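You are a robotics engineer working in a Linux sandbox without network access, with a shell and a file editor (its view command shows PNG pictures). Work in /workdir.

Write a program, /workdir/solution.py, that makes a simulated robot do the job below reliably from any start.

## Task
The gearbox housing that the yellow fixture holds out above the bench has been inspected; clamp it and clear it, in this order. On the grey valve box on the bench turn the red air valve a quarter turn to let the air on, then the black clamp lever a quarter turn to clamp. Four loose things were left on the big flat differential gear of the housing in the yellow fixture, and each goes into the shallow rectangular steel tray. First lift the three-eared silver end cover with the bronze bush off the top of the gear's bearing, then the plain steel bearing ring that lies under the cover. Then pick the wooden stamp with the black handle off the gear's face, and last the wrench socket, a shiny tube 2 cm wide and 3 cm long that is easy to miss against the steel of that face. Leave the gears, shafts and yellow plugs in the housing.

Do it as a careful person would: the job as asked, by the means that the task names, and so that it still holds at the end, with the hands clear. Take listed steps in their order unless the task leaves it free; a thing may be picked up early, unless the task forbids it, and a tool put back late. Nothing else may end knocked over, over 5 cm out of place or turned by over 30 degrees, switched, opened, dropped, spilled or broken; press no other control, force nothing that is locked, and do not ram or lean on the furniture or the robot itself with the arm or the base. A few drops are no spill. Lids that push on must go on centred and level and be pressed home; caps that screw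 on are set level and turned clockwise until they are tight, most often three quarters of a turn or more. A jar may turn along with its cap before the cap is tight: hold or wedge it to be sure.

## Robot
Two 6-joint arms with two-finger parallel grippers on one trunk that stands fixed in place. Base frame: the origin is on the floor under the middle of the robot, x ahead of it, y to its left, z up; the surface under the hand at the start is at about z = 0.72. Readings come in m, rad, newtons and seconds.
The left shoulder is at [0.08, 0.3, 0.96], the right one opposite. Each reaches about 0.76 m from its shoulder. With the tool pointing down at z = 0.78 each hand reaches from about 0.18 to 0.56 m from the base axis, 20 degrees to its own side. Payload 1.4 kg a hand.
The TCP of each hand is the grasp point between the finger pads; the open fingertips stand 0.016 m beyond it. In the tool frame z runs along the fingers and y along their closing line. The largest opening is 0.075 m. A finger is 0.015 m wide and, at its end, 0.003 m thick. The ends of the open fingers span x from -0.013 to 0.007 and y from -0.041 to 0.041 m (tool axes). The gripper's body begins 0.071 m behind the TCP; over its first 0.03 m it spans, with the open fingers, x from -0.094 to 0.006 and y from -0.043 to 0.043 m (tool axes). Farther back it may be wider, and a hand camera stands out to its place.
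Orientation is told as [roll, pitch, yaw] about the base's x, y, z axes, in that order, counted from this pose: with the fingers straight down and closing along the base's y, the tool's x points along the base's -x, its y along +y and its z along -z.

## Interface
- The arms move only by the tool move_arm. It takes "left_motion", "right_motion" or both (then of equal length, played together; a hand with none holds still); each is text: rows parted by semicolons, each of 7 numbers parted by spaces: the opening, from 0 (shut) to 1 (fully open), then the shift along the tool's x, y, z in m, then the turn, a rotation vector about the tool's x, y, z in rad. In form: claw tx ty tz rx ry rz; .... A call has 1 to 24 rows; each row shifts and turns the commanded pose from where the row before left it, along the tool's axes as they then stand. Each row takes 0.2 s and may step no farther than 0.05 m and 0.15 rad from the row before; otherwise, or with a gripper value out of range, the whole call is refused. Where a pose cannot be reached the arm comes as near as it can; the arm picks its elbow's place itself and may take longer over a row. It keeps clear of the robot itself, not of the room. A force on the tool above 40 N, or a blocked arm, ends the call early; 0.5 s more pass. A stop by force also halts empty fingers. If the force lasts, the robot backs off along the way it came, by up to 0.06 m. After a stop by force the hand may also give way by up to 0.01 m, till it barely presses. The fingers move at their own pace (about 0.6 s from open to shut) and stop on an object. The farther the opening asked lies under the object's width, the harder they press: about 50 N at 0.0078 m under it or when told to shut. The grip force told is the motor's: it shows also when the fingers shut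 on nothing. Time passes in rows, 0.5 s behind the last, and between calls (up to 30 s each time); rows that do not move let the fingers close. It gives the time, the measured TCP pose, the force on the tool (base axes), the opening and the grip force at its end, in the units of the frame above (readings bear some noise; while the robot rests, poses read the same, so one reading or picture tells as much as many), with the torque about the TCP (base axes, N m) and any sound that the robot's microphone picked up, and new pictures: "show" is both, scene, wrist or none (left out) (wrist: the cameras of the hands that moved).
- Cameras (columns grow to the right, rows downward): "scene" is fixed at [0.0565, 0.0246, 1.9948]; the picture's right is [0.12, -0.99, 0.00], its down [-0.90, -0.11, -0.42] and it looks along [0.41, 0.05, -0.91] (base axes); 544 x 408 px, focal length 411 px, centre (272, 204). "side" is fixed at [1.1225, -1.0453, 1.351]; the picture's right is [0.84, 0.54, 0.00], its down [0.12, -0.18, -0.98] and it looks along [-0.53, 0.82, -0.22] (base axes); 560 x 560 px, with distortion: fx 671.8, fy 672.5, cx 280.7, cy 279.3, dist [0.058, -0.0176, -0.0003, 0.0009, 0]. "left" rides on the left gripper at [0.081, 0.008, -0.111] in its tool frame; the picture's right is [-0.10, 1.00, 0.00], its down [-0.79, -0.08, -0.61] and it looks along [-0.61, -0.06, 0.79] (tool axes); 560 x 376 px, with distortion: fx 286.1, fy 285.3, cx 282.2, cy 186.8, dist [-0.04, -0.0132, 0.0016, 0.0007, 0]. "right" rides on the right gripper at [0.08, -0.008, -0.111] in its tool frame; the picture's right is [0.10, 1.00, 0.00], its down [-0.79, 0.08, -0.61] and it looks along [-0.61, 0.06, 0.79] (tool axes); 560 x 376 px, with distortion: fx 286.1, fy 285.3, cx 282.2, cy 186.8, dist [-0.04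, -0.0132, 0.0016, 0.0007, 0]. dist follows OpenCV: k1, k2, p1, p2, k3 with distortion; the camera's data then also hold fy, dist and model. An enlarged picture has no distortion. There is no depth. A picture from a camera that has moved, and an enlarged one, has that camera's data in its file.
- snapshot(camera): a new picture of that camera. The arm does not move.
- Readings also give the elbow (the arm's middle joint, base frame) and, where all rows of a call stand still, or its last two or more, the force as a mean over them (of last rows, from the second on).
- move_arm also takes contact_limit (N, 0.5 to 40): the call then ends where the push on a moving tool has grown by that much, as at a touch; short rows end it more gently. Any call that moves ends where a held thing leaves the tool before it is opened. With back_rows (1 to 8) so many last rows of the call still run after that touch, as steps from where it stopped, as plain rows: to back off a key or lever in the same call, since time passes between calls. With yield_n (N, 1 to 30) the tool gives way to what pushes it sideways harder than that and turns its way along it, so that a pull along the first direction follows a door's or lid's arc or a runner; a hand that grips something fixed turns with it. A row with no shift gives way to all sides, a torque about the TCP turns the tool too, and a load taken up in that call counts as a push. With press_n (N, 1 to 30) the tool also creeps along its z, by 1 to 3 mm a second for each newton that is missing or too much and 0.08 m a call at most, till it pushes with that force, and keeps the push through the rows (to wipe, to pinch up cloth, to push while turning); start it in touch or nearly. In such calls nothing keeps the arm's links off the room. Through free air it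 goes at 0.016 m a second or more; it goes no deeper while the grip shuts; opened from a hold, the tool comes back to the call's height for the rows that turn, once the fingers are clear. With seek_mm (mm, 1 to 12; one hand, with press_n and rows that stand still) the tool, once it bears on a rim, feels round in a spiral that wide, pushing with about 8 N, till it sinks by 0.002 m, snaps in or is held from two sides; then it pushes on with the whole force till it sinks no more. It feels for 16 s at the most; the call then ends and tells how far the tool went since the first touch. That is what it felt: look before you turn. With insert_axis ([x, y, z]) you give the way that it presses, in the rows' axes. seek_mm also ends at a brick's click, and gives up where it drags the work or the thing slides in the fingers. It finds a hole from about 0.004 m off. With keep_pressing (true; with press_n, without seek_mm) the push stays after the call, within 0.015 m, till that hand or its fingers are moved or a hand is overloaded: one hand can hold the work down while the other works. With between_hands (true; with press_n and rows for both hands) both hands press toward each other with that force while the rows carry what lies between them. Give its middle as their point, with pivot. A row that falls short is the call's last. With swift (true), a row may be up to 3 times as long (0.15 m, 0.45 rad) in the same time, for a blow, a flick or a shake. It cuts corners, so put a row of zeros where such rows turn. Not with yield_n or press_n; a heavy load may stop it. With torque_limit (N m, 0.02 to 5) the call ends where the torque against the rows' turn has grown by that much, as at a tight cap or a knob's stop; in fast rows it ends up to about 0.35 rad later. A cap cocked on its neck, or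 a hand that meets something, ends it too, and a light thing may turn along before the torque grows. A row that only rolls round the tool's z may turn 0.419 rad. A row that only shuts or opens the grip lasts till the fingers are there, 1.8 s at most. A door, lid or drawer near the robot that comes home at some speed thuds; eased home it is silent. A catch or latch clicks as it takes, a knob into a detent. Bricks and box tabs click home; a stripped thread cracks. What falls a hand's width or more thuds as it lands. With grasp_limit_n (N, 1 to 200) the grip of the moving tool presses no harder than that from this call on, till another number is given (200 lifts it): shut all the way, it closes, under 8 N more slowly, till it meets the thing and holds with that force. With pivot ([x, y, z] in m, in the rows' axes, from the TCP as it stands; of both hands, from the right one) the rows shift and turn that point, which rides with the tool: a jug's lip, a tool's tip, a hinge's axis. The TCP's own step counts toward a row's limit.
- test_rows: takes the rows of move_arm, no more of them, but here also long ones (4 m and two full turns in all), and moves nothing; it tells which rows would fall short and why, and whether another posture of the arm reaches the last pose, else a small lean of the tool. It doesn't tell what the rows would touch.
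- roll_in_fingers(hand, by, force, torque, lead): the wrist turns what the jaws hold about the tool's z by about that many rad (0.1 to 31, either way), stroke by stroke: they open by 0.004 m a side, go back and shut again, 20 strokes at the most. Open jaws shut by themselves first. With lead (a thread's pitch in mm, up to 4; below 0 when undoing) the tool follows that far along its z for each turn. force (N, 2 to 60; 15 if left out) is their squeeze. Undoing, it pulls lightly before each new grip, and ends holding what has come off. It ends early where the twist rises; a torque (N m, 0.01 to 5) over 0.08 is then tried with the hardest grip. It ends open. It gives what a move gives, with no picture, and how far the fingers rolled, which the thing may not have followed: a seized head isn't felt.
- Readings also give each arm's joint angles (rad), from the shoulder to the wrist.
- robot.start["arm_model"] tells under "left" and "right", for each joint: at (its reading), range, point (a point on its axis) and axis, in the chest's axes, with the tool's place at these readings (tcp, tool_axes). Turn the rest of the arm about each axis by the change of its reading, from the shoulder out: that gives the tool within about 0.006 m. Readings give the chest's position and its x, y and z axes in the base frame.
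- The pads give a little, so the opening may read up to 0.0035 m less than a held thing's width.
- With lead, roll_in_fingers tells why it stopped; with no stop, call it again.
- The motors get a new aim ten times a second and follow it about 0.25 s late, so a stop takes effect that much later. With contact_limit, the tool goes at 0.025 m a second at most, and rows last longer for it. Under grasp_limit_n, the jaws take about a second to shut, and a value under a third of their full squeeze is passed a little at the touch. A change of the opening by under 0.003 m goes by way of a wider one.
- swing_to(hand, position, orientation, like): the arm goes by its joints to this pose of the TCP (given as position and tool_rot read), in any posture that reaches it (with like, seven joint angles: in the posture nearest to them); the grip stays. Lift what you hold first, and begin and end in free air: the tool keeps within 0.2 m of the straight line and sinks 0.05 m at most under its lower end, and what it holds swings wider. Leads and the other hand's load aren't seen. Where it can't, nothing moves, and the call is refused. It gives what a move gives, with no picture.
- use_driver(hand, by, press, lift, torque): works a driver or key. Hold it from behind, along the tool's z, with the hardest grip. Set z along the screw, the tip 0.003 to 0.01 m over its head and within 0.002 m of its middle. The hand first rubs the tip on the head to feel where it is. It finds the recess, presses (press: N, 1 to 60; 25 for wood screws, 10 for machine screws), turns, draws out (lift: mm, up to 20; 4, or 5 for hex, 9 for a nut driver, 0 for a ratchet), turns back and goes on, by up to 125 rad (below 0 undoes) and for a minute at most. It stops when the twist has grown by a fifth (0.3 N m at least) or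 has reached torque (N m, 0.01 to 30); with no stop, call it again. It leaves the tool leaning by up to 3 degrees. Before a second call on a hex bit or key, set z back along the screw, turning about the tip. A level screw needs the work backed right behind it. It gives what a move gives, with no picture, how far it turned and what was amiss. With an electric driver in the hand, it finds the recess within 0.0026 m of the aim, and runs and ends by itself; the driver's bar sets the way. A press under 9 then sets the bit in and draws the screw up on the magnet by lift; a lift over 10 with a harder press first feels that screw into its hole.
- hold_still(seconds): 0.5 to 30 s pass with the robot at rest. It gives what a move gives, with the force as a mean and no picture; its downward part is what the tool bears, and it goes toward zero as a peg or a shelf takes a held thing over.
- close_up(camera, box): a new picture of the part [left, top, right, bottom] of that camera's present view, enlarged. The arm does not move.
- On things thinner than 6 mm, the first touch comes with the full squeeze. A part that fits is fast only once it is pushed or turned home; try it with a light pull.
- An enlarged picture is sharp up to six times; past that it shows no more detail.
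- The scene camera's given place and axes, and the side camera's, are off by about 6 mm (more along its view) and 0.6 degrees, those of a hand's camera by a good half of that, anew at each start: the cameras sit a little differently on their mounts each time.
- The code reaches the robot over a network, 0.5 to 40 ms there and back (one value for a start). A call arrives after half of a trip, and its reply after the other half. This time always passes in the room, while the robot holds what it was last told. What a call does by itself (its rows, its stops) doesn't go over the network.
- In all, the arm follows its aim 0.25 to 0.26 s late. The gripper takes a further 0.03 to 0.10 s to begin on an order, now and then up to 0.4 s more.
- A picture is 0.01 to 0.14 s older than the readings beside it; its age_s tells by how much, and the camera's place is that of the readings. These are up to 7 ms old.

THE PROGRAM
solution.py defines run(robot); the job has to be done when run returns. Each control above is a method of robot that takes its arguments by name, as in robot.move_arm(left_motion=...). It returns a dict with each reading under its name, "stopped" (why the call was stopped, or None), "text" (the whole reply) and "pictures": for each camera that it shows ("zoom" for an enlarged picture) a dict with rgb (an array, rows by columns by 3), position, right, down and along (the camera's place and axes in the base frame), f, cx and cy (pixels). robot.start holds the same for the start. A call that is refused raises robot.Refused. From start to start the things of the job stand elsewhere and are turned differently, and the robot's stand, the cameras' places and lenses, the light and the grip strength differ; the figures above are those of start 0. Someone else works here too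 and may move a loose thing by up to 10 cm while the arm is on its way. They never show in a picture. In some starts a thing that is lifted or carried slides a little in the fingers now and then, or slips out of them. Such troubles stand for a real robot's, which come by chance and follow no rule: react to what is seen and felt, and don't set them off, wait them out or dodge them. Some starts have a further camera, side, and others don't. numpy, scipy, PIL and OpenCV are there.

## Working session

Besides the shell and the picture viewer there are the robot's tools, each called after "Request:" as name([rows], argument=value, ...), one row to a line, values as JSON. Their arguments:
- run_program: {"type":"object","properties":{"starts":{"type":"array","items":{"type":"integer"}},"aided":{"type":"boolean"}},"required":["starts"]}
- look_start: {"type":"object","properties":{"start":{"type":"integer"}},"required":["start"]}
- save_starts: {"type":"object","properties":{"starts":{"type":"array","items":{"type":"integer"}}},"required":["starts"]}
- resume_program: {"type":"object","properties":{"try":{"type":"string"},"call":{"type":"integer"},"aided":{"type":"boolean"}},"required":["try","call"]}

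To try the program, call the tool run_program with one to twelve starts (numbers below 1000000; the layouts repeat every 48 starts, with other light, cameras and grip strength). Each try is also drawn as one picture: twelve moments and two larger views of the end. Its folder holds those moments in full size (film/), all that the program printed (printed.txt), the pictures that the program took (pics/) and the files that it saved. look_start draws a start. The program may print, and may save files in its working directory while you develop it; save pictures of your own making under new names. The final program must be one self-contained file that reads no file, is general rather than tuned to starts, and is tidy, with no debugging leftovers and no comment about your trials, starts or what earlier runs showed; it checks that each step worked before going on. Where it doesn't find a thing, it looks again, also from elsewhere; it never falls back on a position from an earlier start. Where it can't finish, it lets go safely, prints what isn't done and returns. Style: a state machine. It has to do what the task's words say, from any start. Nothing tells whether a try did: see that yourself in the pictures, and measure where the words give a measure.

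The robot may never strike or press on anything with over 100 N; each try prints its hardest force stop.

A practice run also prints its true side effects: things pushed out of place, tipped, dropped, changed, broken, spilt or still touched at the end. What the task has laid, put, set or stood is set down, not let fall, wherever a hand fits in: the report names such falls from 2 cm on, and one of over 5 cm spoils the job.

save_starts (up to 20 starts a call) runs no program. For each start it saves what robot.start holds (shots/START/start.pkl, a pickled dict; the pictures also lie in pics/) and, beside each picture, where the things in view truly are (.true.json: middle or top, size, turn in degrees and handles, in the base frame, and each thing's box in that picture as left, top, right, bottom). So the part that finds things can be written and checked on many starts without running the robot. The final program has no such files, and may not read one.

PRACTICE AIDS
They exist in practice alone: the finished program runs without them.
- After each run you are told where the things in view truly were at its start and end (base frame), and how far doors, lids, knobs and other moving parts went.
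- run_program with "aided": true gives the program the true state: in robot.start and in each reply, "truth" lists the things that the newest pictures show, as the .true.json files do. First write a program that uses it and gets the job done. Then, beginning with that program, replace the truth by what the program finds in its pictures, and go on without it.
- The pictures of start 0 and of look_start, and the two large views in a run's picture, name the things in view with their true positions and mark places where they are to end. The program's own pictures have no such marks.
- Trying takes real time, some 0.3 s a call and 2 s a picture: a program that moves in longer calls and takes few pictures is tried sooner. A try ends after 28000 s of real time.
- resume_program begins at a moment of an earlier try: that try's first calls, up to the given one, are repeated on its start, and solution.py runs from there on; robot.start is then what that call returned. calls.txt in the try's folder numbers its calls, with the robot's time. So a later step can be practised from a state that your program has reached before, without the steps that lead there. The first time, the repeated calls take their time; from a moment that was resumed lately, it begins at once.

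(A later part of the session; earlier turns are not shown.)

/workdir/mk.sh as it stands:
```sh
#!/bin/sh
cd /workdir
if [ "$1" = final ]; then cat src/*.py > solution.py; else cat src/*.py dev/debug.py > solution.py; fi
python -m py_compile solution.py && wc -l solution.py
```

```bash
cd /workdir; ls runs/048_start39; cat runs/048_start39/printed.txt; cut -c1-200 runs/048_start39/log.txt | head -120; cat dev/debug.py | head -120
```

```text
calls.txt
d001.jpg
d002.jpg
d003.jpg
d004.jpg
d005.jpg
d006.jpg
d007.jpg
d008.jpg
d009.jpg
d010.jpg
d011.jpg
d012.jpg
d013.jpg
d014.jpg
d015.jpg
d016.jpg
d017.jpg
d018.jpg
d019.jpg
d020.jpg
d021.jpg
d022.jpg
d023.jpg
d024.jpg
d025.jpg
d026.jpg
d027.jpg
d028.jpg
d029.jpg
d030.jpg
d031.jpg
d032.jpg
d033.jpg
d034.jpg
d035.jpg
d036.jpg
d037.jpg
d038.jpg
d039.jpg
d040.jpg
d041.jpg
d042.jpg
d043.jpg
d044.jpg
d045.jpg
d046.jpg
d047.jpg
d048.jpg
d049.jpg
d050.jpg
d051.jpg
d052.jpg
d053.jpg
d054.jpg
d055.jpg
d056.jpg
d057.jpg
d058.jpg
d059.jpg
d060.jpg
d061.jpg
d062.jpg
d063.jpg
d064.jpg
d065.jpg
film
film.png
log.txt
look006.pkl
look008.pkl
look010.pkl
look012.pkl
look014.pkl
look016.pkl
look018.pkl
look022.pkl
look023.pkl
look024.pkl
look026.pkl
look029.pkl
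look030.pkl
look034.pkl
look035.pkl
look036.pkl
look038.pkl
look041.pkl
look042.pkl
look043.pkl
look046.pkl
look047.pkl
look048.pkl
look050.pkl
look053.pkl
look054.pkl
look056.pkl
look057.pkl
look058.pkl
look060.pkl
look063.pkl
look064.pkl
moves.txt
pics
printed.txt
solution.py
Setback: the tray is not where it was.
All done.
[480.2] END real 709
[  0.0] STATE survey end cover real 1
[  0.0]   seek other4 [] at [ 539.3 -131.7  775. ] yaw 1 moved [ 0.5 20.1  0. ] e 0.64 t 0.94
[  0.0]   seek other4 [] at [1036.3 -224.7  775. ] yaw -104 moved [-2.5 -0.   0. ] e 0.11 t 0.10
[  0.0]     TRUTH red air valve [ 530. -146.  794.] None tilt None None
[  0.0]     TRUTH black clamp lever [ 546. -255.  794.] None tilt None None
[  0.0]     TRUTH bearing end cover [ 580.  246. 1227.] -90.0 tilt 0 [1.217, 1.237]
[  0.0]     TRUTH steel drip tray [ 364. -158.  732.] -87.0 tilt 0 [0.72, 0.745]
[  0.0]     TRUTH bearing outer ring [ 577.  249. 1209.] -90.0 tilt 0 [1.201, 1.217]
[  0.0]     TRUTH inspection stamp [ 508.  208. 1195.] -59.0 tilt 0 [1.161, 1.229]
[  0.0]     TRUTH socket [ 515.  290. 1175.] -90.0 tilt 0 [1.161, 1.189]
[  0.0]   seek other4 [1] at [ 539.1 -132.5  775. ] yaw 1 moved [-0.1 -0.9  0. ] e 0.59 t 1.00
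[  0.0]   seek other7 [] at [ 582.8  248.3 1161. ] yaw 0 moved [-17.2 248.3   0. ] e 0.41 t 0.61
[  0.0]   seek other7 [2] at [ 582.3  248.8 1161. ] yaw 0 moved [-0.5  0.5  0. ] e 0.40 t 0.34
[  0.0]   seek bearing end cover [3] at [ 584.9  245.5 1217. ] yaw -59 moved [ 2.6 -3.3  0. ] e 0.61 t 0.21
[  0.0]   seek other33 [4] at [ 581.3  249.5 1161. ] yaw 1 moved [-1.   0.7  0. ] e 0.75 t 0.00
[  0.0]   seek steel drip tray [] at [ 374.6 -159.6  720. ] yaw 93 moved [ -45.4 -159.6    0. ] e 0.70 t 0.00
[  0.0]   seek steel drip tray [5] at [ 374.6 -161.4  720. ] yaw 94 moved [ 0.  -1.8  0. ] e 0.63 t 0.00
[  0.0] STATE view_levers end cover real 11
[  6.7]   move [ 461.8 -212.8  890. ] dip 62 miss [0.2 1.4 3.6] lag [0.2 1.4 3.6] w 0.0 elbow 1.852
[  6.7]   register levers 6 e 0.75 off [ 8.9 -7.9 -7.2] [ 1.   3.3 -0.3] change [ 8.9 -7.9 -7.2] [ 1.   3.3 -0.3] q [-0.3  0.8 -0.3  2.8  1.  -0.5] [18.3 -0.7 -0.4]
[  6.7]   seek other2 [7] at [ 539.1 -132.5  775. ] yaw -91 moved [ 0. -0.  0.] e 0.66 t 1.00
[  6.7] STATE turn_lever end cover real 16
[  9.8]   move [ 503.8 -168.9  860.9] dip 66 miss [ 0.9  1.6 -5.6] lag [ 1.2  2.7 -2.2] w 0.0 elbow 1.679
[ 11.6]   move [ 503.8 -168.9  835.9] dip 66 miss [-4.2 -1.8 -4.7] lag [-2.8  0.9 -7.1] w 0.0 elbow 1.686
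[ 13.5]   move [ 503.8 -168.9  795.9] dip 66 miss [-0.2 -1.3  0.2] lag [-3.1 -0.5 -6.9] w 0.0 elbow 1.751
[ 14.6]   move [ 511.7 -174.5  795.9] dip 66 miss [ 5.4 -0.2  4.2] lag [ 2.3 -0.7 -2.6] w 0.0 elbow 1.745
[ 15.8]   move [ 516.  -176.6  795.9] dip 66 miss [ 1.6 -0.7  0.5] lag [ 3.9 -1.4 -2. ] w 0.0 elbow 1.707
[ 16.9]   move [ 523.6 -179.1  795.9] dip 66 miss [ 9.  -2.3  0.3] lag [12.9 -3.7 -1.3] w 0.0 elbow 1.667
[ 18.1]   move [ 523.6 -179.1  795.9] dip 66 miss [ 8.5 -1.6  0.4] lag [21.4 -5.3 -0.5] w 0.0 elbow 1.667
[ 19.2]   move [ 525.2 -179.5  795.9] dip 66 miss [-2.3 -1.5  0.9] lag [19.2 -6.7  0.2] w 0.0 elbow 1.66
[ 20.4]   move [ 536.4 -180.3  795.9] dip 66 miss [ 1.4 -2.9  0.8] lag [20.6 -9.7  1. ] w 0.0 elbow 1.602
[ 21.5]   move [ 544.3 -179.2  795.9] dip 66 miss [-15.2   8.7  -3.1] lag [ 5.4 -0.9 -2.7] w 0.0 elbow 1.532
[ 22.5]   move [ 559.5 -187.9  799. ] dip 64 miss [-0.1 -0.  -0.7] lag [-0.1  0.  -0.7] w 0.0 elbow 1.531
[ 23.6]   move [ 559.6 -187.9  859.7] dip 64 miss [2.1 1.  8.9] lag [1.9 1.  9.1] w 0.0 elbow 1.436
[ 23.6] STATE view_levers end cover real 26
[ 25.2]   move [ 461.8 -212.8  890. ] dip 62 miss [ 0.7 -1.3  3.5] lag [ 0.6 -1.3  3.6] w 0.0 elbow 1.937
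[ 25.2]     TRUTH red air valve [ 541. -141.  794.] None tilt None None
[ 25.2]     TRUTH steel drip tray [ 306. -107.  732.] -87.0 tilt 0 [0.72, 0.745]
[ 25.2]   register levers 8 e 0.77 off [ 9.5 -6.1 -7.8] [ 1.   3.7 -0.3] change [ 0.2  1.9 -0.1] [-0.1  0.4 -0.1] q [-0.2  0.9 -0.4  3.3  0.9 -0.6] [20.1  1.  -0.1]
[ 25.2]   seek other2 [9] at [ 539.1 -132.5  775. ] yaw -44 moved [0. 0. 0.] e 0.45 t 1.00
[ 25.2] STATE turn_lever end cover real 30
[ 28.7]   move [ 538.8 -180.1  860.9] dip 66 miss [-0.8  3.2 -6.9] lag [ 0.   2.  -3.5] w 0.0 elbow 1.52
[ 30.4]   move [ 538.8 -180.1  835.9] dip 66 miss [-0.8 -0.7 -1.9] lag [-0.7  1.3 -5.4] w 0.0 elbow 1.522
[ 32.4]   move [ 538.8 -180.1  795.9] dip 66 miss [-2.9 -1.2 -1.7] lag [-3.6  0.1 -7.2] w 0.0 elbow 1.588
[ 33.5]   move [ 551.2 -177.1  795.9] dip 66 miss [3.  0.1 3.2] lag [-0.6  0.3 -4. ] w 0.0 elbow 1.536
[ 34.7]   move [ 557.  -174.3  795.9] dip 66 miss [8.8 3.  2.3] lag [ 8.   3.3 -1.1] w 0.0 elbow 1.468
[ 35.8]   move [ 557.  -174.3  795.9] dip 66 miss [6.3 1.7 2.2] lag [14.2  5.   1.6] w 0.0 elbow 1.47
[ 37.0]   move [ 559.7 -172.6  795.9] dip 66 miss [-3.8 -1.1  0.4] lag [10.4  3.9  1.8] w 0.0 elbow 1.457
[ 38.1]   move [ 569.3 -164.   795.9] dip 66 miss [-7.6 -0.8 -2.7] lag [ 3.   3.2 -1.3] w 0.0 elbow 1.372
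[ 39.3]   move [ 576.7 -151.7  795.9] dip 66 miss [-1.9  8.8 -3.2] lag [ 1.  12.1 -4.4] w 0.0 elbow 1.299
[ 40.6]   heard heard: click
[ 40.6]   move [ 577.9 -148.7  795.9] dip 66 miss [-4.4 -2.4 -3. ] lag [-3.3  9.7 -7.7] w 0.0 elbow 1.279
[ 41.6]   move [ 579.7 -140.9  795.9] dip 66 miss [-2.2  4.3 -3.1] lag [ -5.4  14.1 -11. ] w 0.0 elbow 1.265
[ 42.5]   move [ 579.7 -140.9  795.9] dip 66 miss [-2.1  3.8 -3.1] lag [ -7.6  18.  -14. ] w 0.0 elbow 1.244
[ 43.5]   move [ 579.7 -140.9  795.9] dip 66 miss [-2.2  3.5 -2.9] lag [ -9.8  21.5 -16.9] w 0.0 elbow 1.244
[ 45.0]   move [ 581.9 -144.4  798.7] dip 66 miss [-0.3  2.5 -1.4] lag [-0.3  2.5 -1.4] w 0.0 elbow 1.241
[ 46.2]   move [ 582.2 -146.9  860.2] dip 66 miss [ 1.8  1.  10.1] lag [ 1.6  1.  10.3] w 0.0 elbow 1.126
[ 46.2] STATE view_levers end cover real 51
[ 48.0]   move [ 460.  -201.8  890. ] dip 62 miss [ 0.9 -1.8  3.3] lag [ 0.9 -1.9  3.5] w 0.0 elbow 1.937
[ 48.0]     TRUTH red air valve [ 546. -130.  794.] None tilt None None
[ 48.0]   register levers 10 e 0.78 off [10.1 -5.2 -7.9] [ 2.   3.6 -0.7] change [ 0.5  1.5 -0.2] [ 0.4  0.1 -0. ] q [-0.2  0.9 -0.5  3.5  1.3 -0.5] [20.9  3.4 -0. ]
[ 48.0]   seek other2 [11] at [ 539.1 -132.5  775. ] yaw -0 moved [0. 0. 0.] e 0.63 t 1.00
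[ 48.0] STATE turn_lever end cover real 57
[ 51.4]   move [ 571.1 -229.3  860.9] dip 66 miss [-1.2  0.4 -7.9] lag [ 0.  -1.4 -4.8] w 0.0 elbow 1.379
[ 53.1]   move [ 571.1 -229.3  835.9] dip 66 miss [-1.6  0.6 -3. ] lag [-1.5 -0.8 -7.8] w 0.0 elbow 1.396
[ 55.1]   move [ 571.1 -229.3  795.9] dip 66 miss [-1.2 -0.4 -0. ] lag [-2.7 -1.2 -7.9] w 0.0 elbow 1.464
[ 56.2]   move [ 576.2 -237.4  795.9] dip 66 miss [2.6 0.1 4.1] lag [-0.2 -1.1 -3.6] w 0.0 elbow 1.443
[ 57.4]   move [ 579.2 -244.9  795.9] dip 66 miss [-0.6 -0.5  1.1] lag [-0.7 -1.7 -2.5] w 0.0 elbow 1.422
[ 58.5]   move [ 581.  -254.4  795.9] dip 66 miss [ 1.4 -8.7  0.3] lag [  0.8 -10.5  -2.2] w 0.0 elbow 1.417
[ 59.7]   move [ 581.1 -256.   795.9] dip 66 miss [ 0.7 -8.9 -1. ] lag [  1.6 -19.6  -3.3] w 0.0 elbow 1.414
[ 60.8]   move [ 581.1 -256.   795.9] dip 66 miss [ 0.7 -8.4 -0.4] lag [  2.4 -28.   -3.7] w 0.0 elbow 1.414
[ 62.0]   move [ 581.1 -257.6  795.9] dip 66 miss [ 0.7 -8.5 -0.4] lag [  3.2 -36.6  -4.2] w 0.0 elbow 1.414
[ 63.1]   move [ 581.1 -259.2  795.9] dip 66 miss [-6.4 27.2 -1.1] lag [-3.5 -8.9 -5.3] w 0.0 elbow 1.417
[ 64.3]   move [ 587.5 -286.4  797. ] dip 65 miss [-0.6 -1.  -0.4] lag [-0.6 -1.  -0.5] w 0.0 elbow 1.417
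[ 65.4]   move [ 588.1 -285.4  857.4] dip 65 miss [3.4 0.4 9.1] lag [3.2 0.4 9.4] w 0.0 elbow 1.326
[ 65.4] STATE view_levers end cover real 78
[ 67.2]   move [ 461.8 -212.8  890. ] dip 62 miss [0.7 1.8 3.4] lag [0.5 1.8 3.6] w 0.0 elbow 1.962
[ 67.2]     TRUTH black clamp lever [ 541. -266.  794.] None tilt None None
[ 67.2]   register levers 12 e 0.80 off [10.  -7.  -7.8] [ 1.4  3.8 -0.1] change [ 0.1 -2.6  0.3] [ 0.  -0.1  0.3] q [-0.3  0.9 -0.5  3.4  1.2 -0.4] [20.2  1.3  0.1]
[ 67.2]   seek other2 [13] at [ 540.4 -257.5  775. ] yaw -46 moved [0. 0. 0.] e 0.54 t 0.81
[ 67.2] STATE turn_lever end cover real 88
[ 71.2]   move [ 580.6 -251.5  860.9] dip 66 miss [-0.3 -3.7 -8. ] lag [ 0.6 -2.2 -4.5] w 0.0 elbow 1.318
[ 73.0]   move [ 580.6 -251.5  835.9] dip 66 miss [-3.2 -0.8 -3.8] lag [-2.6 -2.9 -8.4] w 0.0 elbow 1.333
[ 74.9]   move [ 580.6 -251.5  795.9] dip 66 miss [0.1 0.6 0.4] lag [-2.5 -2.3 -8. ] w 0.0 elbow 1.41
[ 76.1]   move [ 581.  -261.1  795.9] dip 66 miss [0.6 0.1 3.3] lag [-2.  -2.1 -4.6] w 0.0 elbow 1.421
[ 77.2]   move [ 579.4 -270.6  795.9] dip 66 miss [ 0.8 -0.6  5.1] lag [-1.3 -2.8  0.6] w 0.0 elbow 1.428
[ 78.4]   move [ 575.8 -279.5  795.9] dip 66 miss [-2.4 -5.   2.9] lag [-3.6 -7.8  3.4] w 0.0 elbow 1.449
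[ 79.5]   move [ 573.3 -283.6  795.9] dip 66 miss [-3.5 -2.7 -2.4] lag [ -7.  -10.5   0.8] w 0.0 elbow 1.478
[ 80.8]   move [ 570.4 -287.5  795.9] dip 66 miss [-5.6 -4.9 -2.6] lag [-12.5 -15.6  -2.2] w 0.0 elbow 1.489
[ 81.9]   move [ 568.3 -289.9  795.9] dip 66 miss [-3.7 -1.3 -3.3] lag [-16.  -16.9  -5.8] w 0.0 elbow 1.511
[ 83.0]   move [ 563.5 -294.2  795.9] dip 66 miss [-3.5 -1.3 -2.9] lag [-19.4 -18.2  -8.9] w 0.0 elbow 1.532
[ 84.6]   move [ 567.  -292.9  798.7] dip 65 miss [-0.1 -2.2 -0.5] lag [-0.  -2.2 -0.6] w 0.0 elbow 1.534
[ 85.8]   move [ 567.1 -290.7  859.3] dip 65 miss [ 2.7 -0.9  8.7] lag [ 2.5 -0.9  8.9] w 0.0 elbow 1.442
[ 85.8] STATE view_levers end cover real 104
[ 87.5]   move [ 461.8 -212.8  890. ] dip 62 miss [0.  1.8 3. ] lag [-0.1  1.8  3.2] w 0.0 elbow 1.955
[ 87.5]     TRUTH black clamp lever [ 535. -270.  794.] None tilt None None
[ 87.5]   register levers 14 e 0.81 off [ 9.9 -7.5 -8.1] [ 1.2  3.7 -0.1] change [-0.2 -0.4 -0.3] [-0.2 -0.  -0.1] q [-0.3  0.9 -0.5  3.3  1.  -0.5] [20.   0.3 -0.1]
[ 87.5]   seek other2 [15] at [ 540.4 -257.5  775. ] yaw -71 moved [0. 0. 0.] e 0.58 t 0.81
[ 87.5] STATE turn_lever end cover real 110
[ 91.4]   move [ 578.5 -273.2  860.9] dip 66 miss [-0.9 -3.3 -7.4] lag [-0.6 -2.  -4.5] w 0.0 elbow 1.346
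[ 93.1]   move [ 578.5 -273.2  835.9] dip 66 miss [-1.6  0.5 -3.6] lag [-2.2 -1.6 -8.2] w 0.0 elbow 1.361
[ 95.1]   move [ 578.5 -273.2  795.9] dip 66 miss [-1.   0.5 -0.6] lag [-3.2 -1.  -8.7] w 0.0 elbow 1.435
[ 96.2]   move [ 574.4 -281.9  795.9] dip 66 miss [ 0.6 -1.   6.1] lag [-2.7 -2.  -2.5] w 0.0 elbow 1.45
[ 97.4]   move [ 568.6 -289.5  795.9] dip 66 miss [-1.  -2.7  4.8] lag [-3.7 -4.8  2.2] w 0.0 elbow 1.504
[ 98.5]   move [ 563.9 -293.9  795.9] dip 66 miss [-2.3 -0.5 -0.1] lag [-5.9 -5.3  1.9] w 0.0 elbow 1.534
[ 99.7]   move [ 557.2 -298.3  795.9] dip 66 miss [-6.3 -2.2 -2.3] lag [-12.1  -7.6  -0.8] w 0.0 elbow 1.569
[100.8]   move [ 554.4 -299.8  795.9] dip 66 miss [-2.3  0.2 -3.3] lag [-14.3  -7.4  -4.3] w 0.0 elbow 1.606
[101.8]   heard heard: click
[101.8]   move [ 551.4 -301.   795.9] dip 66 miss [-2.8 -0.3 -2.8] lag [-17.   -7.7  -7.2] w 0.0 elbow 1.607
[102.8]   move [ 551.4 -301.   795.9] dip 66 miss [-2.7 -0.2 -2.3] lag [-19.6  -7.9  -9.7] w 0.0 elbow 1.607
[103.7]   move [ 551.4 -301.   795.9] dip 66 miss [-2.7 -0.1 -2.3] lag [-22.2  -8.  -12.1] w 0.0 elbow 1.609
[104.7]   move [ 551.4 -301.   795.9] dip 66 miss [-2.5  0.1 -2.3] lag [-24.6  -7.9 -14.6] w 0.0 elbow 1.609
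[106.4]   move [ 553.9 -301.1  798.2] dip 65 miss [-1.5 -0.8 -0.6] lag [-1.4 -0.8 -0.7] w 0.0 elbow 1.613
[107.6]   move [ 555.3 -300.3  858.8] dip 65 miss [ 3.5 -0.   7.8] lag [ 3.3 -0.   7.9] w 0.0 elbow 1.525
[107.6] STATE view_levers end cover real 124
[109.3]   move [ 460.  -201.8  890. ] dip 62 miss [-0.4  0.6  2.9] lag [-0.5  0.6  3. ] w 0.0 elbow 1.943
[109.3]     TRUTH black clamp lever [ 530. -271.  794.] None tilt None None
[109.3]   register levers 16 e 0.81 off [10.1 -7.8 -7.7] [ 1.7  3.7 -0.6] change [0.  0.4 0.3] [-0.   0.2 -0.1] q [-0.3  0.9 -0.5  3.5  0.9 -0.6] [20.7  0.8  0.2]
[109.3]   seek other2 [17] at [ 540.4 -257.5  775. ] yaw -90 moved [0. 0. 0.] e 0.67 t 0.81
[109.3] STATE leave_levers end cover real 131


# ================================================================ development logging
import time as _time, traceback as _tb
np.set_printoptions(suppress=True, linewidth=220, precision=1)
_S = {'n': 0, 'truth': {}, 't0': _time.time(), 'job': None, 'sim': 0}
_NAMES = {id(COVER): 'bearing end cover', id(RING): 'bearing outer ring', id(STAMP): 'inspection stamp', id(SOCKET): 'socket', id(TRAY): 'steel drip tray'}

def _log(*a):
    with open('log.txt', 'a') as f: print('[%5.1f]' % _S['sim'], *a, file=f)
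    if a[0] in ('  SOUND',) or a[0].startswith('END'): print('[%5.1f]' % _S['sim'], *[str(x)[:150] for x in a])

def _save(view, things, tag, others=()):
    _S['n'] += 1
    s = 2 if view.size[0] == 560 else 1.5
    im = cv2.resize(view.rgb, None, fx=s, fy=s, interpolation=cv2.INTER_CUBIC)
    for u, v in np.rint((view.pixels(Sketch(view, things, others, 0, 3000).pairs[:, 0]) + .5) * s - .5).astype(int):
        im[v, max(u - 1, 0):u + 1] = (255, 0, 0)
    if view.size[0] == 560: im = im[::-1, ::-1].copy()
    cv2.putText(im, '%d %s' % (_S['n'], tag), (6, im.shape[0] - 8), 0, 0.7, (255, 255, 0), 2)
    cv2.imwrite('d%03d.jpg' % _S['n'], im[..., ::-1])
    return _S['n']

_fit = Fit.__init__
def _f(self, *a, **k):
    _fit(self, *a, **k); _S['fit'] = self
Fit.__init__ = _f

def dip_of(a): return angles_of(a)[1]
def _tilt(t): return np.degrees(np.arccos(np.clip(t.axes[2, 2], -1, 1)))
_seek = seek
def seek(view, things, *a, **k):
    out, fit = _seek(view, things, *a, **k)
    if _S.get('quiet'): return out, fit
    name = _NAMES.get(id(things[0].shape), 'other%d' % len(things[0].shape))
    n = [_save(v, out, name) for v in [view] if (v.size[0] == 560 and name != 'steel drip tray') or v.f > 600]
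    _log('  seek', name, n, 'at', out[0].at * 1000, 'yaw %.0f' % out[0].yaw, 'moved', (out[0].at - things[0].at) * 1000, 'e %.2f t %.2f' % (fit.edges, fit.tint))
    return out, fit
_rec = recognise
def recognise(view, part, spot, reach, others):
    _S['quiet'] = 1; t, e = _rec(view, part, spot, reach, others); _S['quiet'] = 0
    if t is None: return t, e
    _log('  recognise', _NAMES[id(part.shape)], _save(view, [t], 'recognise %.2f' % e), 'spot', spot * 1000, 'foot', t.footprint()[0] * 1000, 'tilt %.0f e %.2f' % (_tilt(t), e))
    return t, e
_chg = Cell.changes
def _c(self, part):
    out = list(_chg(self, part)); _S['n'] += 1; im = self.scene.rgb.copy(); im[np.isnan(self.bare_detail() - self.backdrop)] //= 2; im = cv2.resize(im, None, fx=1.5, fy=1.5)
    for k, p in enumerate(out): cv2.putText(im, str(k), tuple(int(x) for x in self.scene.pixels(p) * 1.5), 0, 0.5, (255, 0, 0), 1)
    cv2.imwrite('d%03d.jpg' % _S['n'], im[..., ::-1]); _log('  changes', _S['n'], len(out)); return out
Cell.changes = _c

import pickle as _pk
_look = Hand.look
def _l(self):
    v = _look(self); _S['look'] = v; return v
Hand.look = _l
_odd = odd_spot
def odd_spot(*a):
    out = _odd(*a); _log('  odd_spot', out[0] * 1000, '%.2f' % out[1]); return out
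_reg = Hand.register
def _err(h):
    p, r = h.pose(), h.reading()
    return (p.at - r.at) * 1000, np.degrees(rotvec(r.axes.T @ p.axes))
def _r(self, things, *a, **k):
    prior = copy.deepcopy(self.beliefs[self.site]); view = None
    try:
        view = _reg(self, things, *a, **k)
    finally:
        f = _S['fit']; v = f.sketch.view; v = v.placed(f.undone(Pose(v.eye, v.axes)))
        n = _save(v, things, 'reg %s %.2f' % (self.site, f.edges))
        now = _err(self); post = self.beliefs[self.site]; self.beliefs[self.site] = prior; old = _err(self); self.beliefs[self.site] = post
        _log('  register', self.site, n, 'e %.2f' % f.edges, 'off', now[0], now[1], 'change', now[0] - old[0], now[1] - old[1], 'q', np.degrees(post.error[:6]), post.error[6:] * 1000)
        names = {id(globals()[k]): k for k in ('COVER', 'RING', 'STAMP', 'SOCKET', 'TRAY', 'VALVE_BOX')}
        _pk.dump(dict(n=n, site=self.site, side=self.side, jpg=cv2.imencode('.png', v.rgb)[1], f=v.f, centre=v.centre, eye=v.eye, axes=v.axes, mount=tuple(self.mount), laden=bool(self.laden),
                      reply={k: x for k, x in self.reply.items() if k.startswith(self.side)}, e=f.edges, truth=_S.get('raw'),
                      things=[(names.get(id(t.shape), 'gear' if len(t.shape) > 9 else t.shape[0].tint), t.at, t.yaw) for t in things]), open('look%03d.pkl' % n, 'wb'))
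    return view
Hand.register = _r

_follow = Hand.follow
def _s(self, goals, pace, *a, **k):
    _follow(self, goals, pace, *a, **k)
    _log('  move', goals[-1].at * 1000, 'dip %.0f' % dip_of(goals[-1].axes), 'miss', (goals[-1].at - self.pose().at) * 1000, 'lag', (self.command.at - self.reading().at) * 1000, 'w %.1f' % (self.width() * 1000), 'elbow', self.reply[self.side + '_joint angles'][3])
Hand.follow = _s

_aim = Hand.aim
def _a(self, point):
    t, b = _S['sim'], point - self.pose().at; _aim(self, point)
    _log('  aim', point * 1000, 'from', b * 1000, 'to', (point - self.pose().at) * 1000, 'dip %.1f' % dip_of(self.pose().axes), 'F', self.force())
Hand.aim = _a
Hand.force = lambda self: np.array(self.reply[self.side + '_contact_force'])

_send = Hand.send
def _se(self, rows, **k):
    try: return _send(self, rows, **k)
    finally:
        _S['sim'] = self.reply['time_s']; _S.setdefault('trace', []).append(0)
        if 'heard:' in self.reply['text']: _log('  heard', re.search('heard:.*', self.reply['text'])[0])
        if self.reply['stopped']: _log('  STOP', self.reply['stopped'])
        if 'out of reach' in self.reply['text']: _log('  STOP', re.search('out of reach.*', self.reply['text'])[0][40:])
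        _r = self.reading()
        with open('moves.txt', 'a') as f: print('[%5.1f]' % _S['sim'], self.side, len(rows), 'cmd', self.command.at * 1000, 'read-cmd', (_r.at - self.command.at) * 1000, np.degrees(rotvec(_r.axes @ self.command.axes.T)), 'F', self.force(), 'w %.1f' % (self.width() * 1000), np.round(self.reply[self.side + '_joint angles'], 2).tolist(), repr([l for l in self.reply['text'].split('\n') if not l.startswith(('left_', 'right_', 'chest', 'time_s', 'left joints', 'right joints'))]), file=f)
        if not np.any(rows): _log('  jaws', self.claw, self.width(), 'F', self.force())
Hand.send = _se

class _Robot:
    def __init__(self, r): self._r = r
    def __getattr__(self, k):
        f = getattr(self._r, k)
        if k not in ('snapshot', 'close_up'): return f
        def g(**kw):
            out = f(**kw)
            _S['raw'] = out.get('truth')
            for t in out.get('truth') or []:
                if t['name'] in list(_NAMES.values()) + ['red air valve', 'black clamp lever']:
                    c = np.array(t['centre']); old = _S['truth'].get(t['name'])
                    if old is None or np.linalg.norm(c - old) > 0.0015:
                        _log('    TRUTH', t['name'], c * 1000, t.get('yaw'), 'tilt', t.get('tilt'), t.get('foot_top_z')); _S['truth'][t['name']] = c
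            return out
        return g
```

```bash
cd /workdir; ls dev; cat dev/hook.py; echo ------; cat dev/hook2.py
```

```text
above.pkl
base.py
debug.py
e1.py
e2.py
e3.py
e4.py
e5.py
e6.py
ed.py
f1.py
f2.py
f3.py
far.py
fk.py
g1.py
g2.py
hook.py
hook2.py
jl.py
jl2.py
jq.py
k2.py
kin.py
lib.py
mkabove.py
p1.py
p2.py
p3.py
p4.py
q1.py
q2.py
q3.py
r1.py
r2.py
r3.py
r4.py
r5.py
r6.py
r7.py
rad.py
s1.py
s2.py
sh.py
sh2.py
t1.py
t10.py
t2.py
t3.py
t4.py
t5.py
t6.py
t7.py
t8.py
t9.py
util.py


# ================================================================ drop test
_rng = np.random.default_rng(int(_time.time() * 1000) % 100000)
_dropped = set()
_survey = Job.survey
def _sv(self):
    _survey(self); self.turned = 2
    return self.leave_levers
_sv.__name__ = 'survey'; Job.survey = _sv
_lift = Job.lift
def _lf(self):
    part = self.grip.part
    if self.hand.site != 'gear' or part.name in _dropped or _rng.random() < 0.25: return _lift(self)
    _dropped.add(part.name)
    hand, start = self.hand, self.hand.pose()
    hand.laden, part.place = True, 'astray'
    for _ in range(3):
        if hand.pose().at[2] < start.at[2] + 0.012:
            hand.creep(start.moved(0.007, 0.022), lead=0.045)
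    way = [start.moved(0.06, 0.05), start.moved(0.11, 0.07), self.ways.before_gear(COLUMN[-1])] + self.ways.downward()[1:]
    poses = hand.steps(way, 0.02); k = int(_rng.uniform(0.0, 1.0) * len(poses))
    hand.travel(*poses[:k + 1])
    _log('DROP', part.name, hand.pose().at * 1000); print('DROP', part.name, np.round(hand.pose().at * 1000))
    hand.open_to(part.opening); hand.claw = 0
    raise Trouble('dropped')
_lf.__name__ = 'lift'; Job.lift = _lf
------


# ================================================================ drop test
_rng = np.random.default_rng(int(_time.time() * 1000) % 100000)
_dropped = set()
_survey = Job.survey
def _sv(self):
    _survey(self); self.turned = 2
    return self.leave_levers
_sv.__name__ = 'survey'; Job.survey = _sv
_lift = Job.lift
def _lf(self):
    part = self.grip.part
    if self.hand.site != 'gear' or part.name in _dropped or _rng.random() < 0.1: return _lift(self)
    _dropped.add(part.name)
    hand, start = self.hand, self.hand.pose()
    hand.laden, part.place = True, 'astray'
    for _ in range(3):
        if hand.pose().at[2] < start.at[2] + 0.012:
            hand.creep(start.moved(0.007, 0.022), lead=0.045)
    way = [start.moved(0.06, 0.05), start.moved(0.11, 0.07), self.ways.before_gear(COLUMN[-1])] + [self.ways.before_gear(z) for z in COLUMN[1::-1]]
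    hand.travel(*way); hand.site = 'tray'
    poses = hand.steps([self.ways.over_bench(self.cell.tray)], 0.02); k = int(_rng.uniform(0.0, 1.0) ** 2 * len(poses))
    hand.travel(*poses[:k + 1])
    _log('DROP', part.name, hand.pose().at * 1000); print('DROP', part.name, np.round(hand.pose().at * 1000))
    hand.open_to(part.opening); hand.claw = 0
    raise Trouble('dropped')
_lf.__name__ = 'lift'; Job.lift = _lf
```

```bash
cd /workdir; for s in 38 43 46; do echo == $s; awk '/STATE lay_down socket/{f=1} f' runs/048_start$s/log.txt | cut -c1-190; done
```

```text
== 38
[397.7] STATE lay_down socket real 634
[397.7]   plan_place [ 331.  -139.2  749.8] [-39.8  44.   -0. ] gap 6.8 local [-48.  -8.   4.]
[412.5]   move [ 331.  -139.2  829.8] dip 44 miss [ 0.2 -0.2 -3.2] lag [-1.9 -0.8 -2.2] w 19.9 elbow 1.866
[412.5]     TRUTH socket [ 323. -135.  817.] -101.0 tilt 25 [0.798, 0.836]
[412.5]   register tray 58 e 0.56 off [11.4  9.2 -9.8] [-2.4  2.6 -0.4] change [-4.5  1.1 -4.5] [ 0.6 -0.3 -0. ] q [ 0.   0.1 -0.2  3.4  1.6  1.4] [13.5 -2.2 -2.2]
[412.5]   seek steel drip tray [] at [ 368.1 -109.7  720. ] yaw 24 moved [-0.3 -0.2  0. ] e 0.62 t 0.00
[416.0]   move [ 331.  -139.2  809.8] dip 44 miss [ 4.2 -1.9  2.7] lag [ 2.3 -2.4  0.5] w 19.9 elbow 1.859
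[417.6]   move [ 331.  -139.2  781.7] dip 44 miss [ 1.1  4.4 -4.2] lag [ 3.5  2.  -3.9] w 19.9 elbow 1.861
[419.4]   move [ 331.  -139.2  753.7] dip 44 miss [-2.   2.9 -0.9] lag [ 1.6  4.8 -4.9] w 19.9 elbow 1.868
[420.3]   move [ 331.  -139.2  743.8] dip 44 miss [-1.4  4.5 -7.5] lag [-1.4  4.4 -7.7] w 20.5 elbow 1.868
[421.7]   jaws 0.56 0.0419 F [-0.4  1.4  2.6]
[424.0]   move [ 320.  -130.   795.7] dip 44 miss [-1.4  2.9  4.4] lag [-1.4  2.9  4.4] w 41.9 elbow 1.922
[425.1]   move [ 315.7 -126.4  829.8] dip 44 miss [-0.5 -0.  -0.3] lag [-1.9  2.9  4. ] w 41.9 elbow 1.934
[425.1] STATE check_laid socket real 668
[427.6]   move [310.8 -27.8 880. ] dip 82 miss [ 2.8 -0.9 -5.3] lag [ 1.   1.9 -1.3] w 41.9 elbow 1.442
[427.6]     TRUTH socket [ 335. -157.  734.] -148.0 tilt 90 [0.719, 0.75]
[427.6]   register tray 59 e 0.41 off [9.1 9.7 2.6] [-1.8  3.5 -1.3] change [ 1.1 -1.1  4.7] [-0.3  0.1  0.1] q [ 0.2 -0.  -0.5  4.   1.9  1.4] [14.9 -3.8 -0.2]
[427.6]   seek steel drip tray [] at [ 368.4 -109.6  720. ] yaw 24 moved [ 0.1 -0.1  0. ] e 0.60 t 0.00
[427.6]   seek socket [60] at [ 323.8 -136.6  724. ] yaw -40 moved [-4.2  0.   0. ] e 0.37 t 0.00
[427.6] STATE withdraw  real 672
[432.6]   move [376.4 271.2 990. ] dip 55 miss [-2.1  1.4  4.3] lag [-1.1  3.4  2.9] w 74.8 elbow 2.049
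[432.6] END real 674
== 43
[394.4] STATE lay_down socket real 658
[394.4]   plan_place [306.1  12.  750.6] [-44.8  52.    0. ] gap 6.8 local [-48.  -0.   4.]
[406.4]   move [306.1  12.  830.6] dip 52 miss [-0.6 -2.1 -2.5] lag [-1.3 -3.9  1.2] w 19.9 elbow 2.353
[406.4]     TRUTH socket [300.  11. 817.] -109.0 tilt 31 [0.797, 0.836]
[406.4]   register tray 59 e 0.57 off [11.4 18.1 -4.5] [0.6 3.1 3.5] change [ 1.7  1.4 -1.6] [0.3 0.2 0.4] q [-0.6  0.2  0.7  2.1 -1.5 -3.7] [17.2  5.9  4.7]
[406.4]   seek steel drip tray [] at [345.6  35.5 720. ] yaw 25 moved [ 0.3 -0.9  0. ] e 0.74 t 0.00
[409.5]   move [306.1  12.  810.6] dip 52 miss [-1.6  2.2 -3.8] lag [-2.8 -1.8 -2.8] w 19.9 elbow 2.354
[411.2]   move [306.1  12.  783.6] dip 52 miss [-0.7  1.4  0.5] lag [-3.5 -0.4 -2.3] w 19.9 elbow 2.388
[412.8]   move [306.1  12.  755.6] dip 52 miss [ 2.1 -1.1  0.5] lag [-1.4 -1.5 -1.7] w 19.9 elbow 2.405
[413.9]   move [306.1  12.  744.6] dip 52 miss [-5.5  6.5 -8.3] lag [-5.3  6.3 -8.8] w 20.6 elbow 2.405
[415.2]   jaws 0.56 0.0419 F [-0.7  0.9  2.6]
[417.5]   move [297.3  20.7 798.4] dip 52 miss [-2.5  0.8  2.8] lag [-2.6  0.8  2.8] w 41.9 elbow 2.433
[418.6]   move [291.9  26.1 830.6] dip 52 miss [ 1.4 -3.2  1.6] lag [-1.3 -2.4  4.5] w 41.9 elbow 2.431
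[418.6] STATE check_laid socket real 686
[420.6]   move [274.3 106.9 880. ] dip 82 miss [ 1.9  0.2 -3.8] lag [ 0.6 -2.2  0.7] w 41.9 elbow 2.066
[420.6]     TRUTH socket [306. -12. 734.] -148.0 tilt 90 [0.719, 0.75]
[420.6]   register tray 60 e 0.44 off [10.7 15.8  2.3] [1.4 3.1 2.9] change [ 1.7 -0.9  0.9] [ 0.2  0.1 -0.2] q [-0.7  0.3  0.6  2.2 -1.7 -3.6] [19.   5.6  5.8]
[420.6]   seek steel drip tray [] at [345.1  36.8 720. ] yaw 25 moved [-0.2  0.4  0. ] e 0.55 t 0.00
[420.6]   seek socket [61] at [310.8  -3.5 724. ] yaw -15 moved [  9.2 -19.9   0. ] e 0.42 t 0.00
[420.6] STATE withdraw  real 690
[425.1]   move [370.7 273.1 990. ] dip 55 miss [2.3 1.5 8. ] lag [ 2.8 -0.8  8.7] w 74.7 elbow 2.084
[425.1] END real 692
== 46
[386.5] STATE lay_down socket real 584
[386.5]   plan_place [315.9  33.5 750.6] [-40.2  52.    0. ] gap 10.7 local [-54. -32.   4.]
[400.1]   move [315.9  33.5 830.6] dip 52 miss [ 9.8 -6.1 -1.5] lag [ 2.9 -4.4  0.6] w 22.3 elbow 2.433
[400.1]     TRUTH socket [282.  40. 818.] -134.0 tilt 22 [0.801, 0.836]
[400.1]   register tray 58 e 0.49 off [16.6  5.9  4.2] [-0.3 -0.1  0.7] change [ 0.   0.2 -2.2] [ 0.2 -0.3  0.6] q [-0.5 -0.1 -0.4  0.5  0.  -1.1] [12.9  4.1  2.3]
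[400.1]   seek steel drip tray [] at [371.8  53.4 720. ] yaw -16 moved [0.  0.1 0. ] e 0.58 t 0.00
[403.5]   move [315.9  33.5 810.6] dip 52 miss [-1.2  3.4 -0. ] lag [ 2.4 -0.5  0.6] w 22.3 elbow 2.412
[405.0]   move [315.9  33.5 782.2] dip 52 miss [-1.9  3.1 -4. ] lag [ 0.5  2.6 -3.4] w 22.3 elbow 2.433
[406.8]   move [315.9  33.5 754.2] dip 52 miss [0.5 0.8 1.5] lag [ 1.   3.3 -2. ] w 22.3 elbow 2.463
[407.7]   move [315.9  33.5 744.6] dip 52 miss [-1.   4.  -6.1] lag [-1.  4. -6.] w 22.9 elbow 2.452
[409.5]   jaws 0.56 0.0419 F [0.2 0.2 0.3]
[411.8]   move [306.5  41.5 798.4] dip 52 miss [-2.8  3.   0.7] lag [-2.8  3.1  0.7] w 41.9 elbow 2.471
[412.9]   move [300.6  46.4 830.6] dip 52 miss [ 0.9 -1.1 -1.4] lag [-1.9  2.  -0.8] w 41.9 elbow 2.473
[412.9] STATE check_laid socket real 624
[414.9]   move [295.4 117.8 880. ] dip 82 miss [2.6 1.  0.7] lag [ 0.7  3.  -0.1] w 41.9 elbow 2.039
[414.9]     TRUTH socket [305.  38. 734.] -83.0 tilt 90 [0.719, 0.75]
[414.9]   register tray 59 e 0.44 off [13.5  6.4  7.7] [-0.1 -0.1  0.5] change [-2.   0.   3.2] [-0.  -0.1 -0.1] q [-0.5 -0.5 -0.7  1.1  0.1 -1. ] [11.3  4.   2.4]
[414.9]   seek steel drip tray [] at [371.5  53.2 720. ] yaw -16 moved [-0.3 -0.1  0. ] e 0.60 t 0.00
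[414.9]   seek socket [60] at [303.3  57.6 724. ] yaw -22 moved [-7.7 20.1  0. ] e 0.27 t 0.00
[414.9] STATE withdraw  real 630
[419.5]   move [378.6 302.2 990. ] dip 55 miss [ 2.  -0.1  4.5] lag [2.6 2.9 4.4] w 74.9 elbow 2.051
[419.5] END real 632
```

```bash
cd /workdir; grep -n "TRUTH steel drip tray\|STATE" runs/048_start42/log.txt | cut -c1-150 | tail -60
```

```text
1:[  0.0] STATE survey end cover real 1
8:[  0.0]     TRUTH steel drip tray [408. -75. 732.] 56.0 tilt 0 [0.72, 0.745]
19:[  0.0] STATE view_levers end cover real 11
23:[  6.9] STATE turn_lever end cover real 16
47:[ 34.6] STATE view_levers end cover real 42
52:[ 36.4] STATE turn_lever end cover real 48
66:[ 55.5] STATE view_levers end cover real 72
71:[ 57.4] STATE turn_lever end cover real 76
86:[ 76.2] STATE view_levers end cover real 96
91:[ 77.8] STATE leave_levers end cover real 101
93:[ 83.5] STATE view_bench end cover real 103
97:[ 91.1] STATE meet_tray end cover real 111
101:[ 98.4] STATE view_gear end cover real 121
109:[112.1] STATE choose_grip end cover real 150
111:[112.1] STATE approach end cover real 170
120:[127.0] STATE close_in end cover real 190
126:[135.0] STATE lift end cover real 196
131:[142.5] STATE carry end cover real 204
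135:[142.5] STATE lay_down end cover real 209
153:[172.3] STATE check_laid end cover real 244
156:[175.0]     TRUTH steel drip tray [405. -72. 732.] 57.0 tilt 0 [0.72, 0.745]
160:[175.0] STATE view_gear bearing ring real 248
168:[186.6] STATE choose_grip bearing ring real 263
170:[186.6] STATE approach bearing ring real 341
179:[224.9] STATE close_in bearing ring real 366
185:[235.2] STATE slide_aside bearing ring real 373
192:[246.3] STATE view_gear bearing ring real 387
201:[252.8] STATE choose_grip bearing ring real 403
203:[252.8] STATE approach bearing ring real 431
212:[270.9] STATE close_in bearing ring real 453
218:[281.3] STATE lift bearing ring real 461
222:[287.6] STATE carry bearing ring real 470
226:[287.6] STATE lay_down bearing ring real 475
239:[314.2] STATE check_laid bearing ring real 513
245:[316.6] STATE view_gear stamp real 519
252:[327.6] STATE choose_grip stamp real 538
254:[327.6] STATE approach stamp real 583
263:[351.2] STATE close_in stamp real 610
269:[360.5] STATE lift stamp real 616
273:[366.3] STATE carry stamp real 623
277:[366.3] STATE lay_down stamp real 629
291:[395.2] STATE check_laid stamp real 666
297:[398.0] STATE view_gear socket real 671
303:[408.0] STATE choose_grip socket real 681
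305:[408.0] STATE approach socket real 696
314:[430.9] STATE close_in socket real 713
320:[440.8] STATE lift socket real 720
324:[447.6] STATE carry socket real 728
328:[447.6] STATE lay_down socket real 731
342:[474.1] STATE check_laid socket real 758
348:[477.1] STATE withdraw  real 762
```

```bash
cd /workdir; ./mk.sh; cat dev/hook.py >> solution.py; python -m py_compile solution.py
```

```text
1760 solution.py
```

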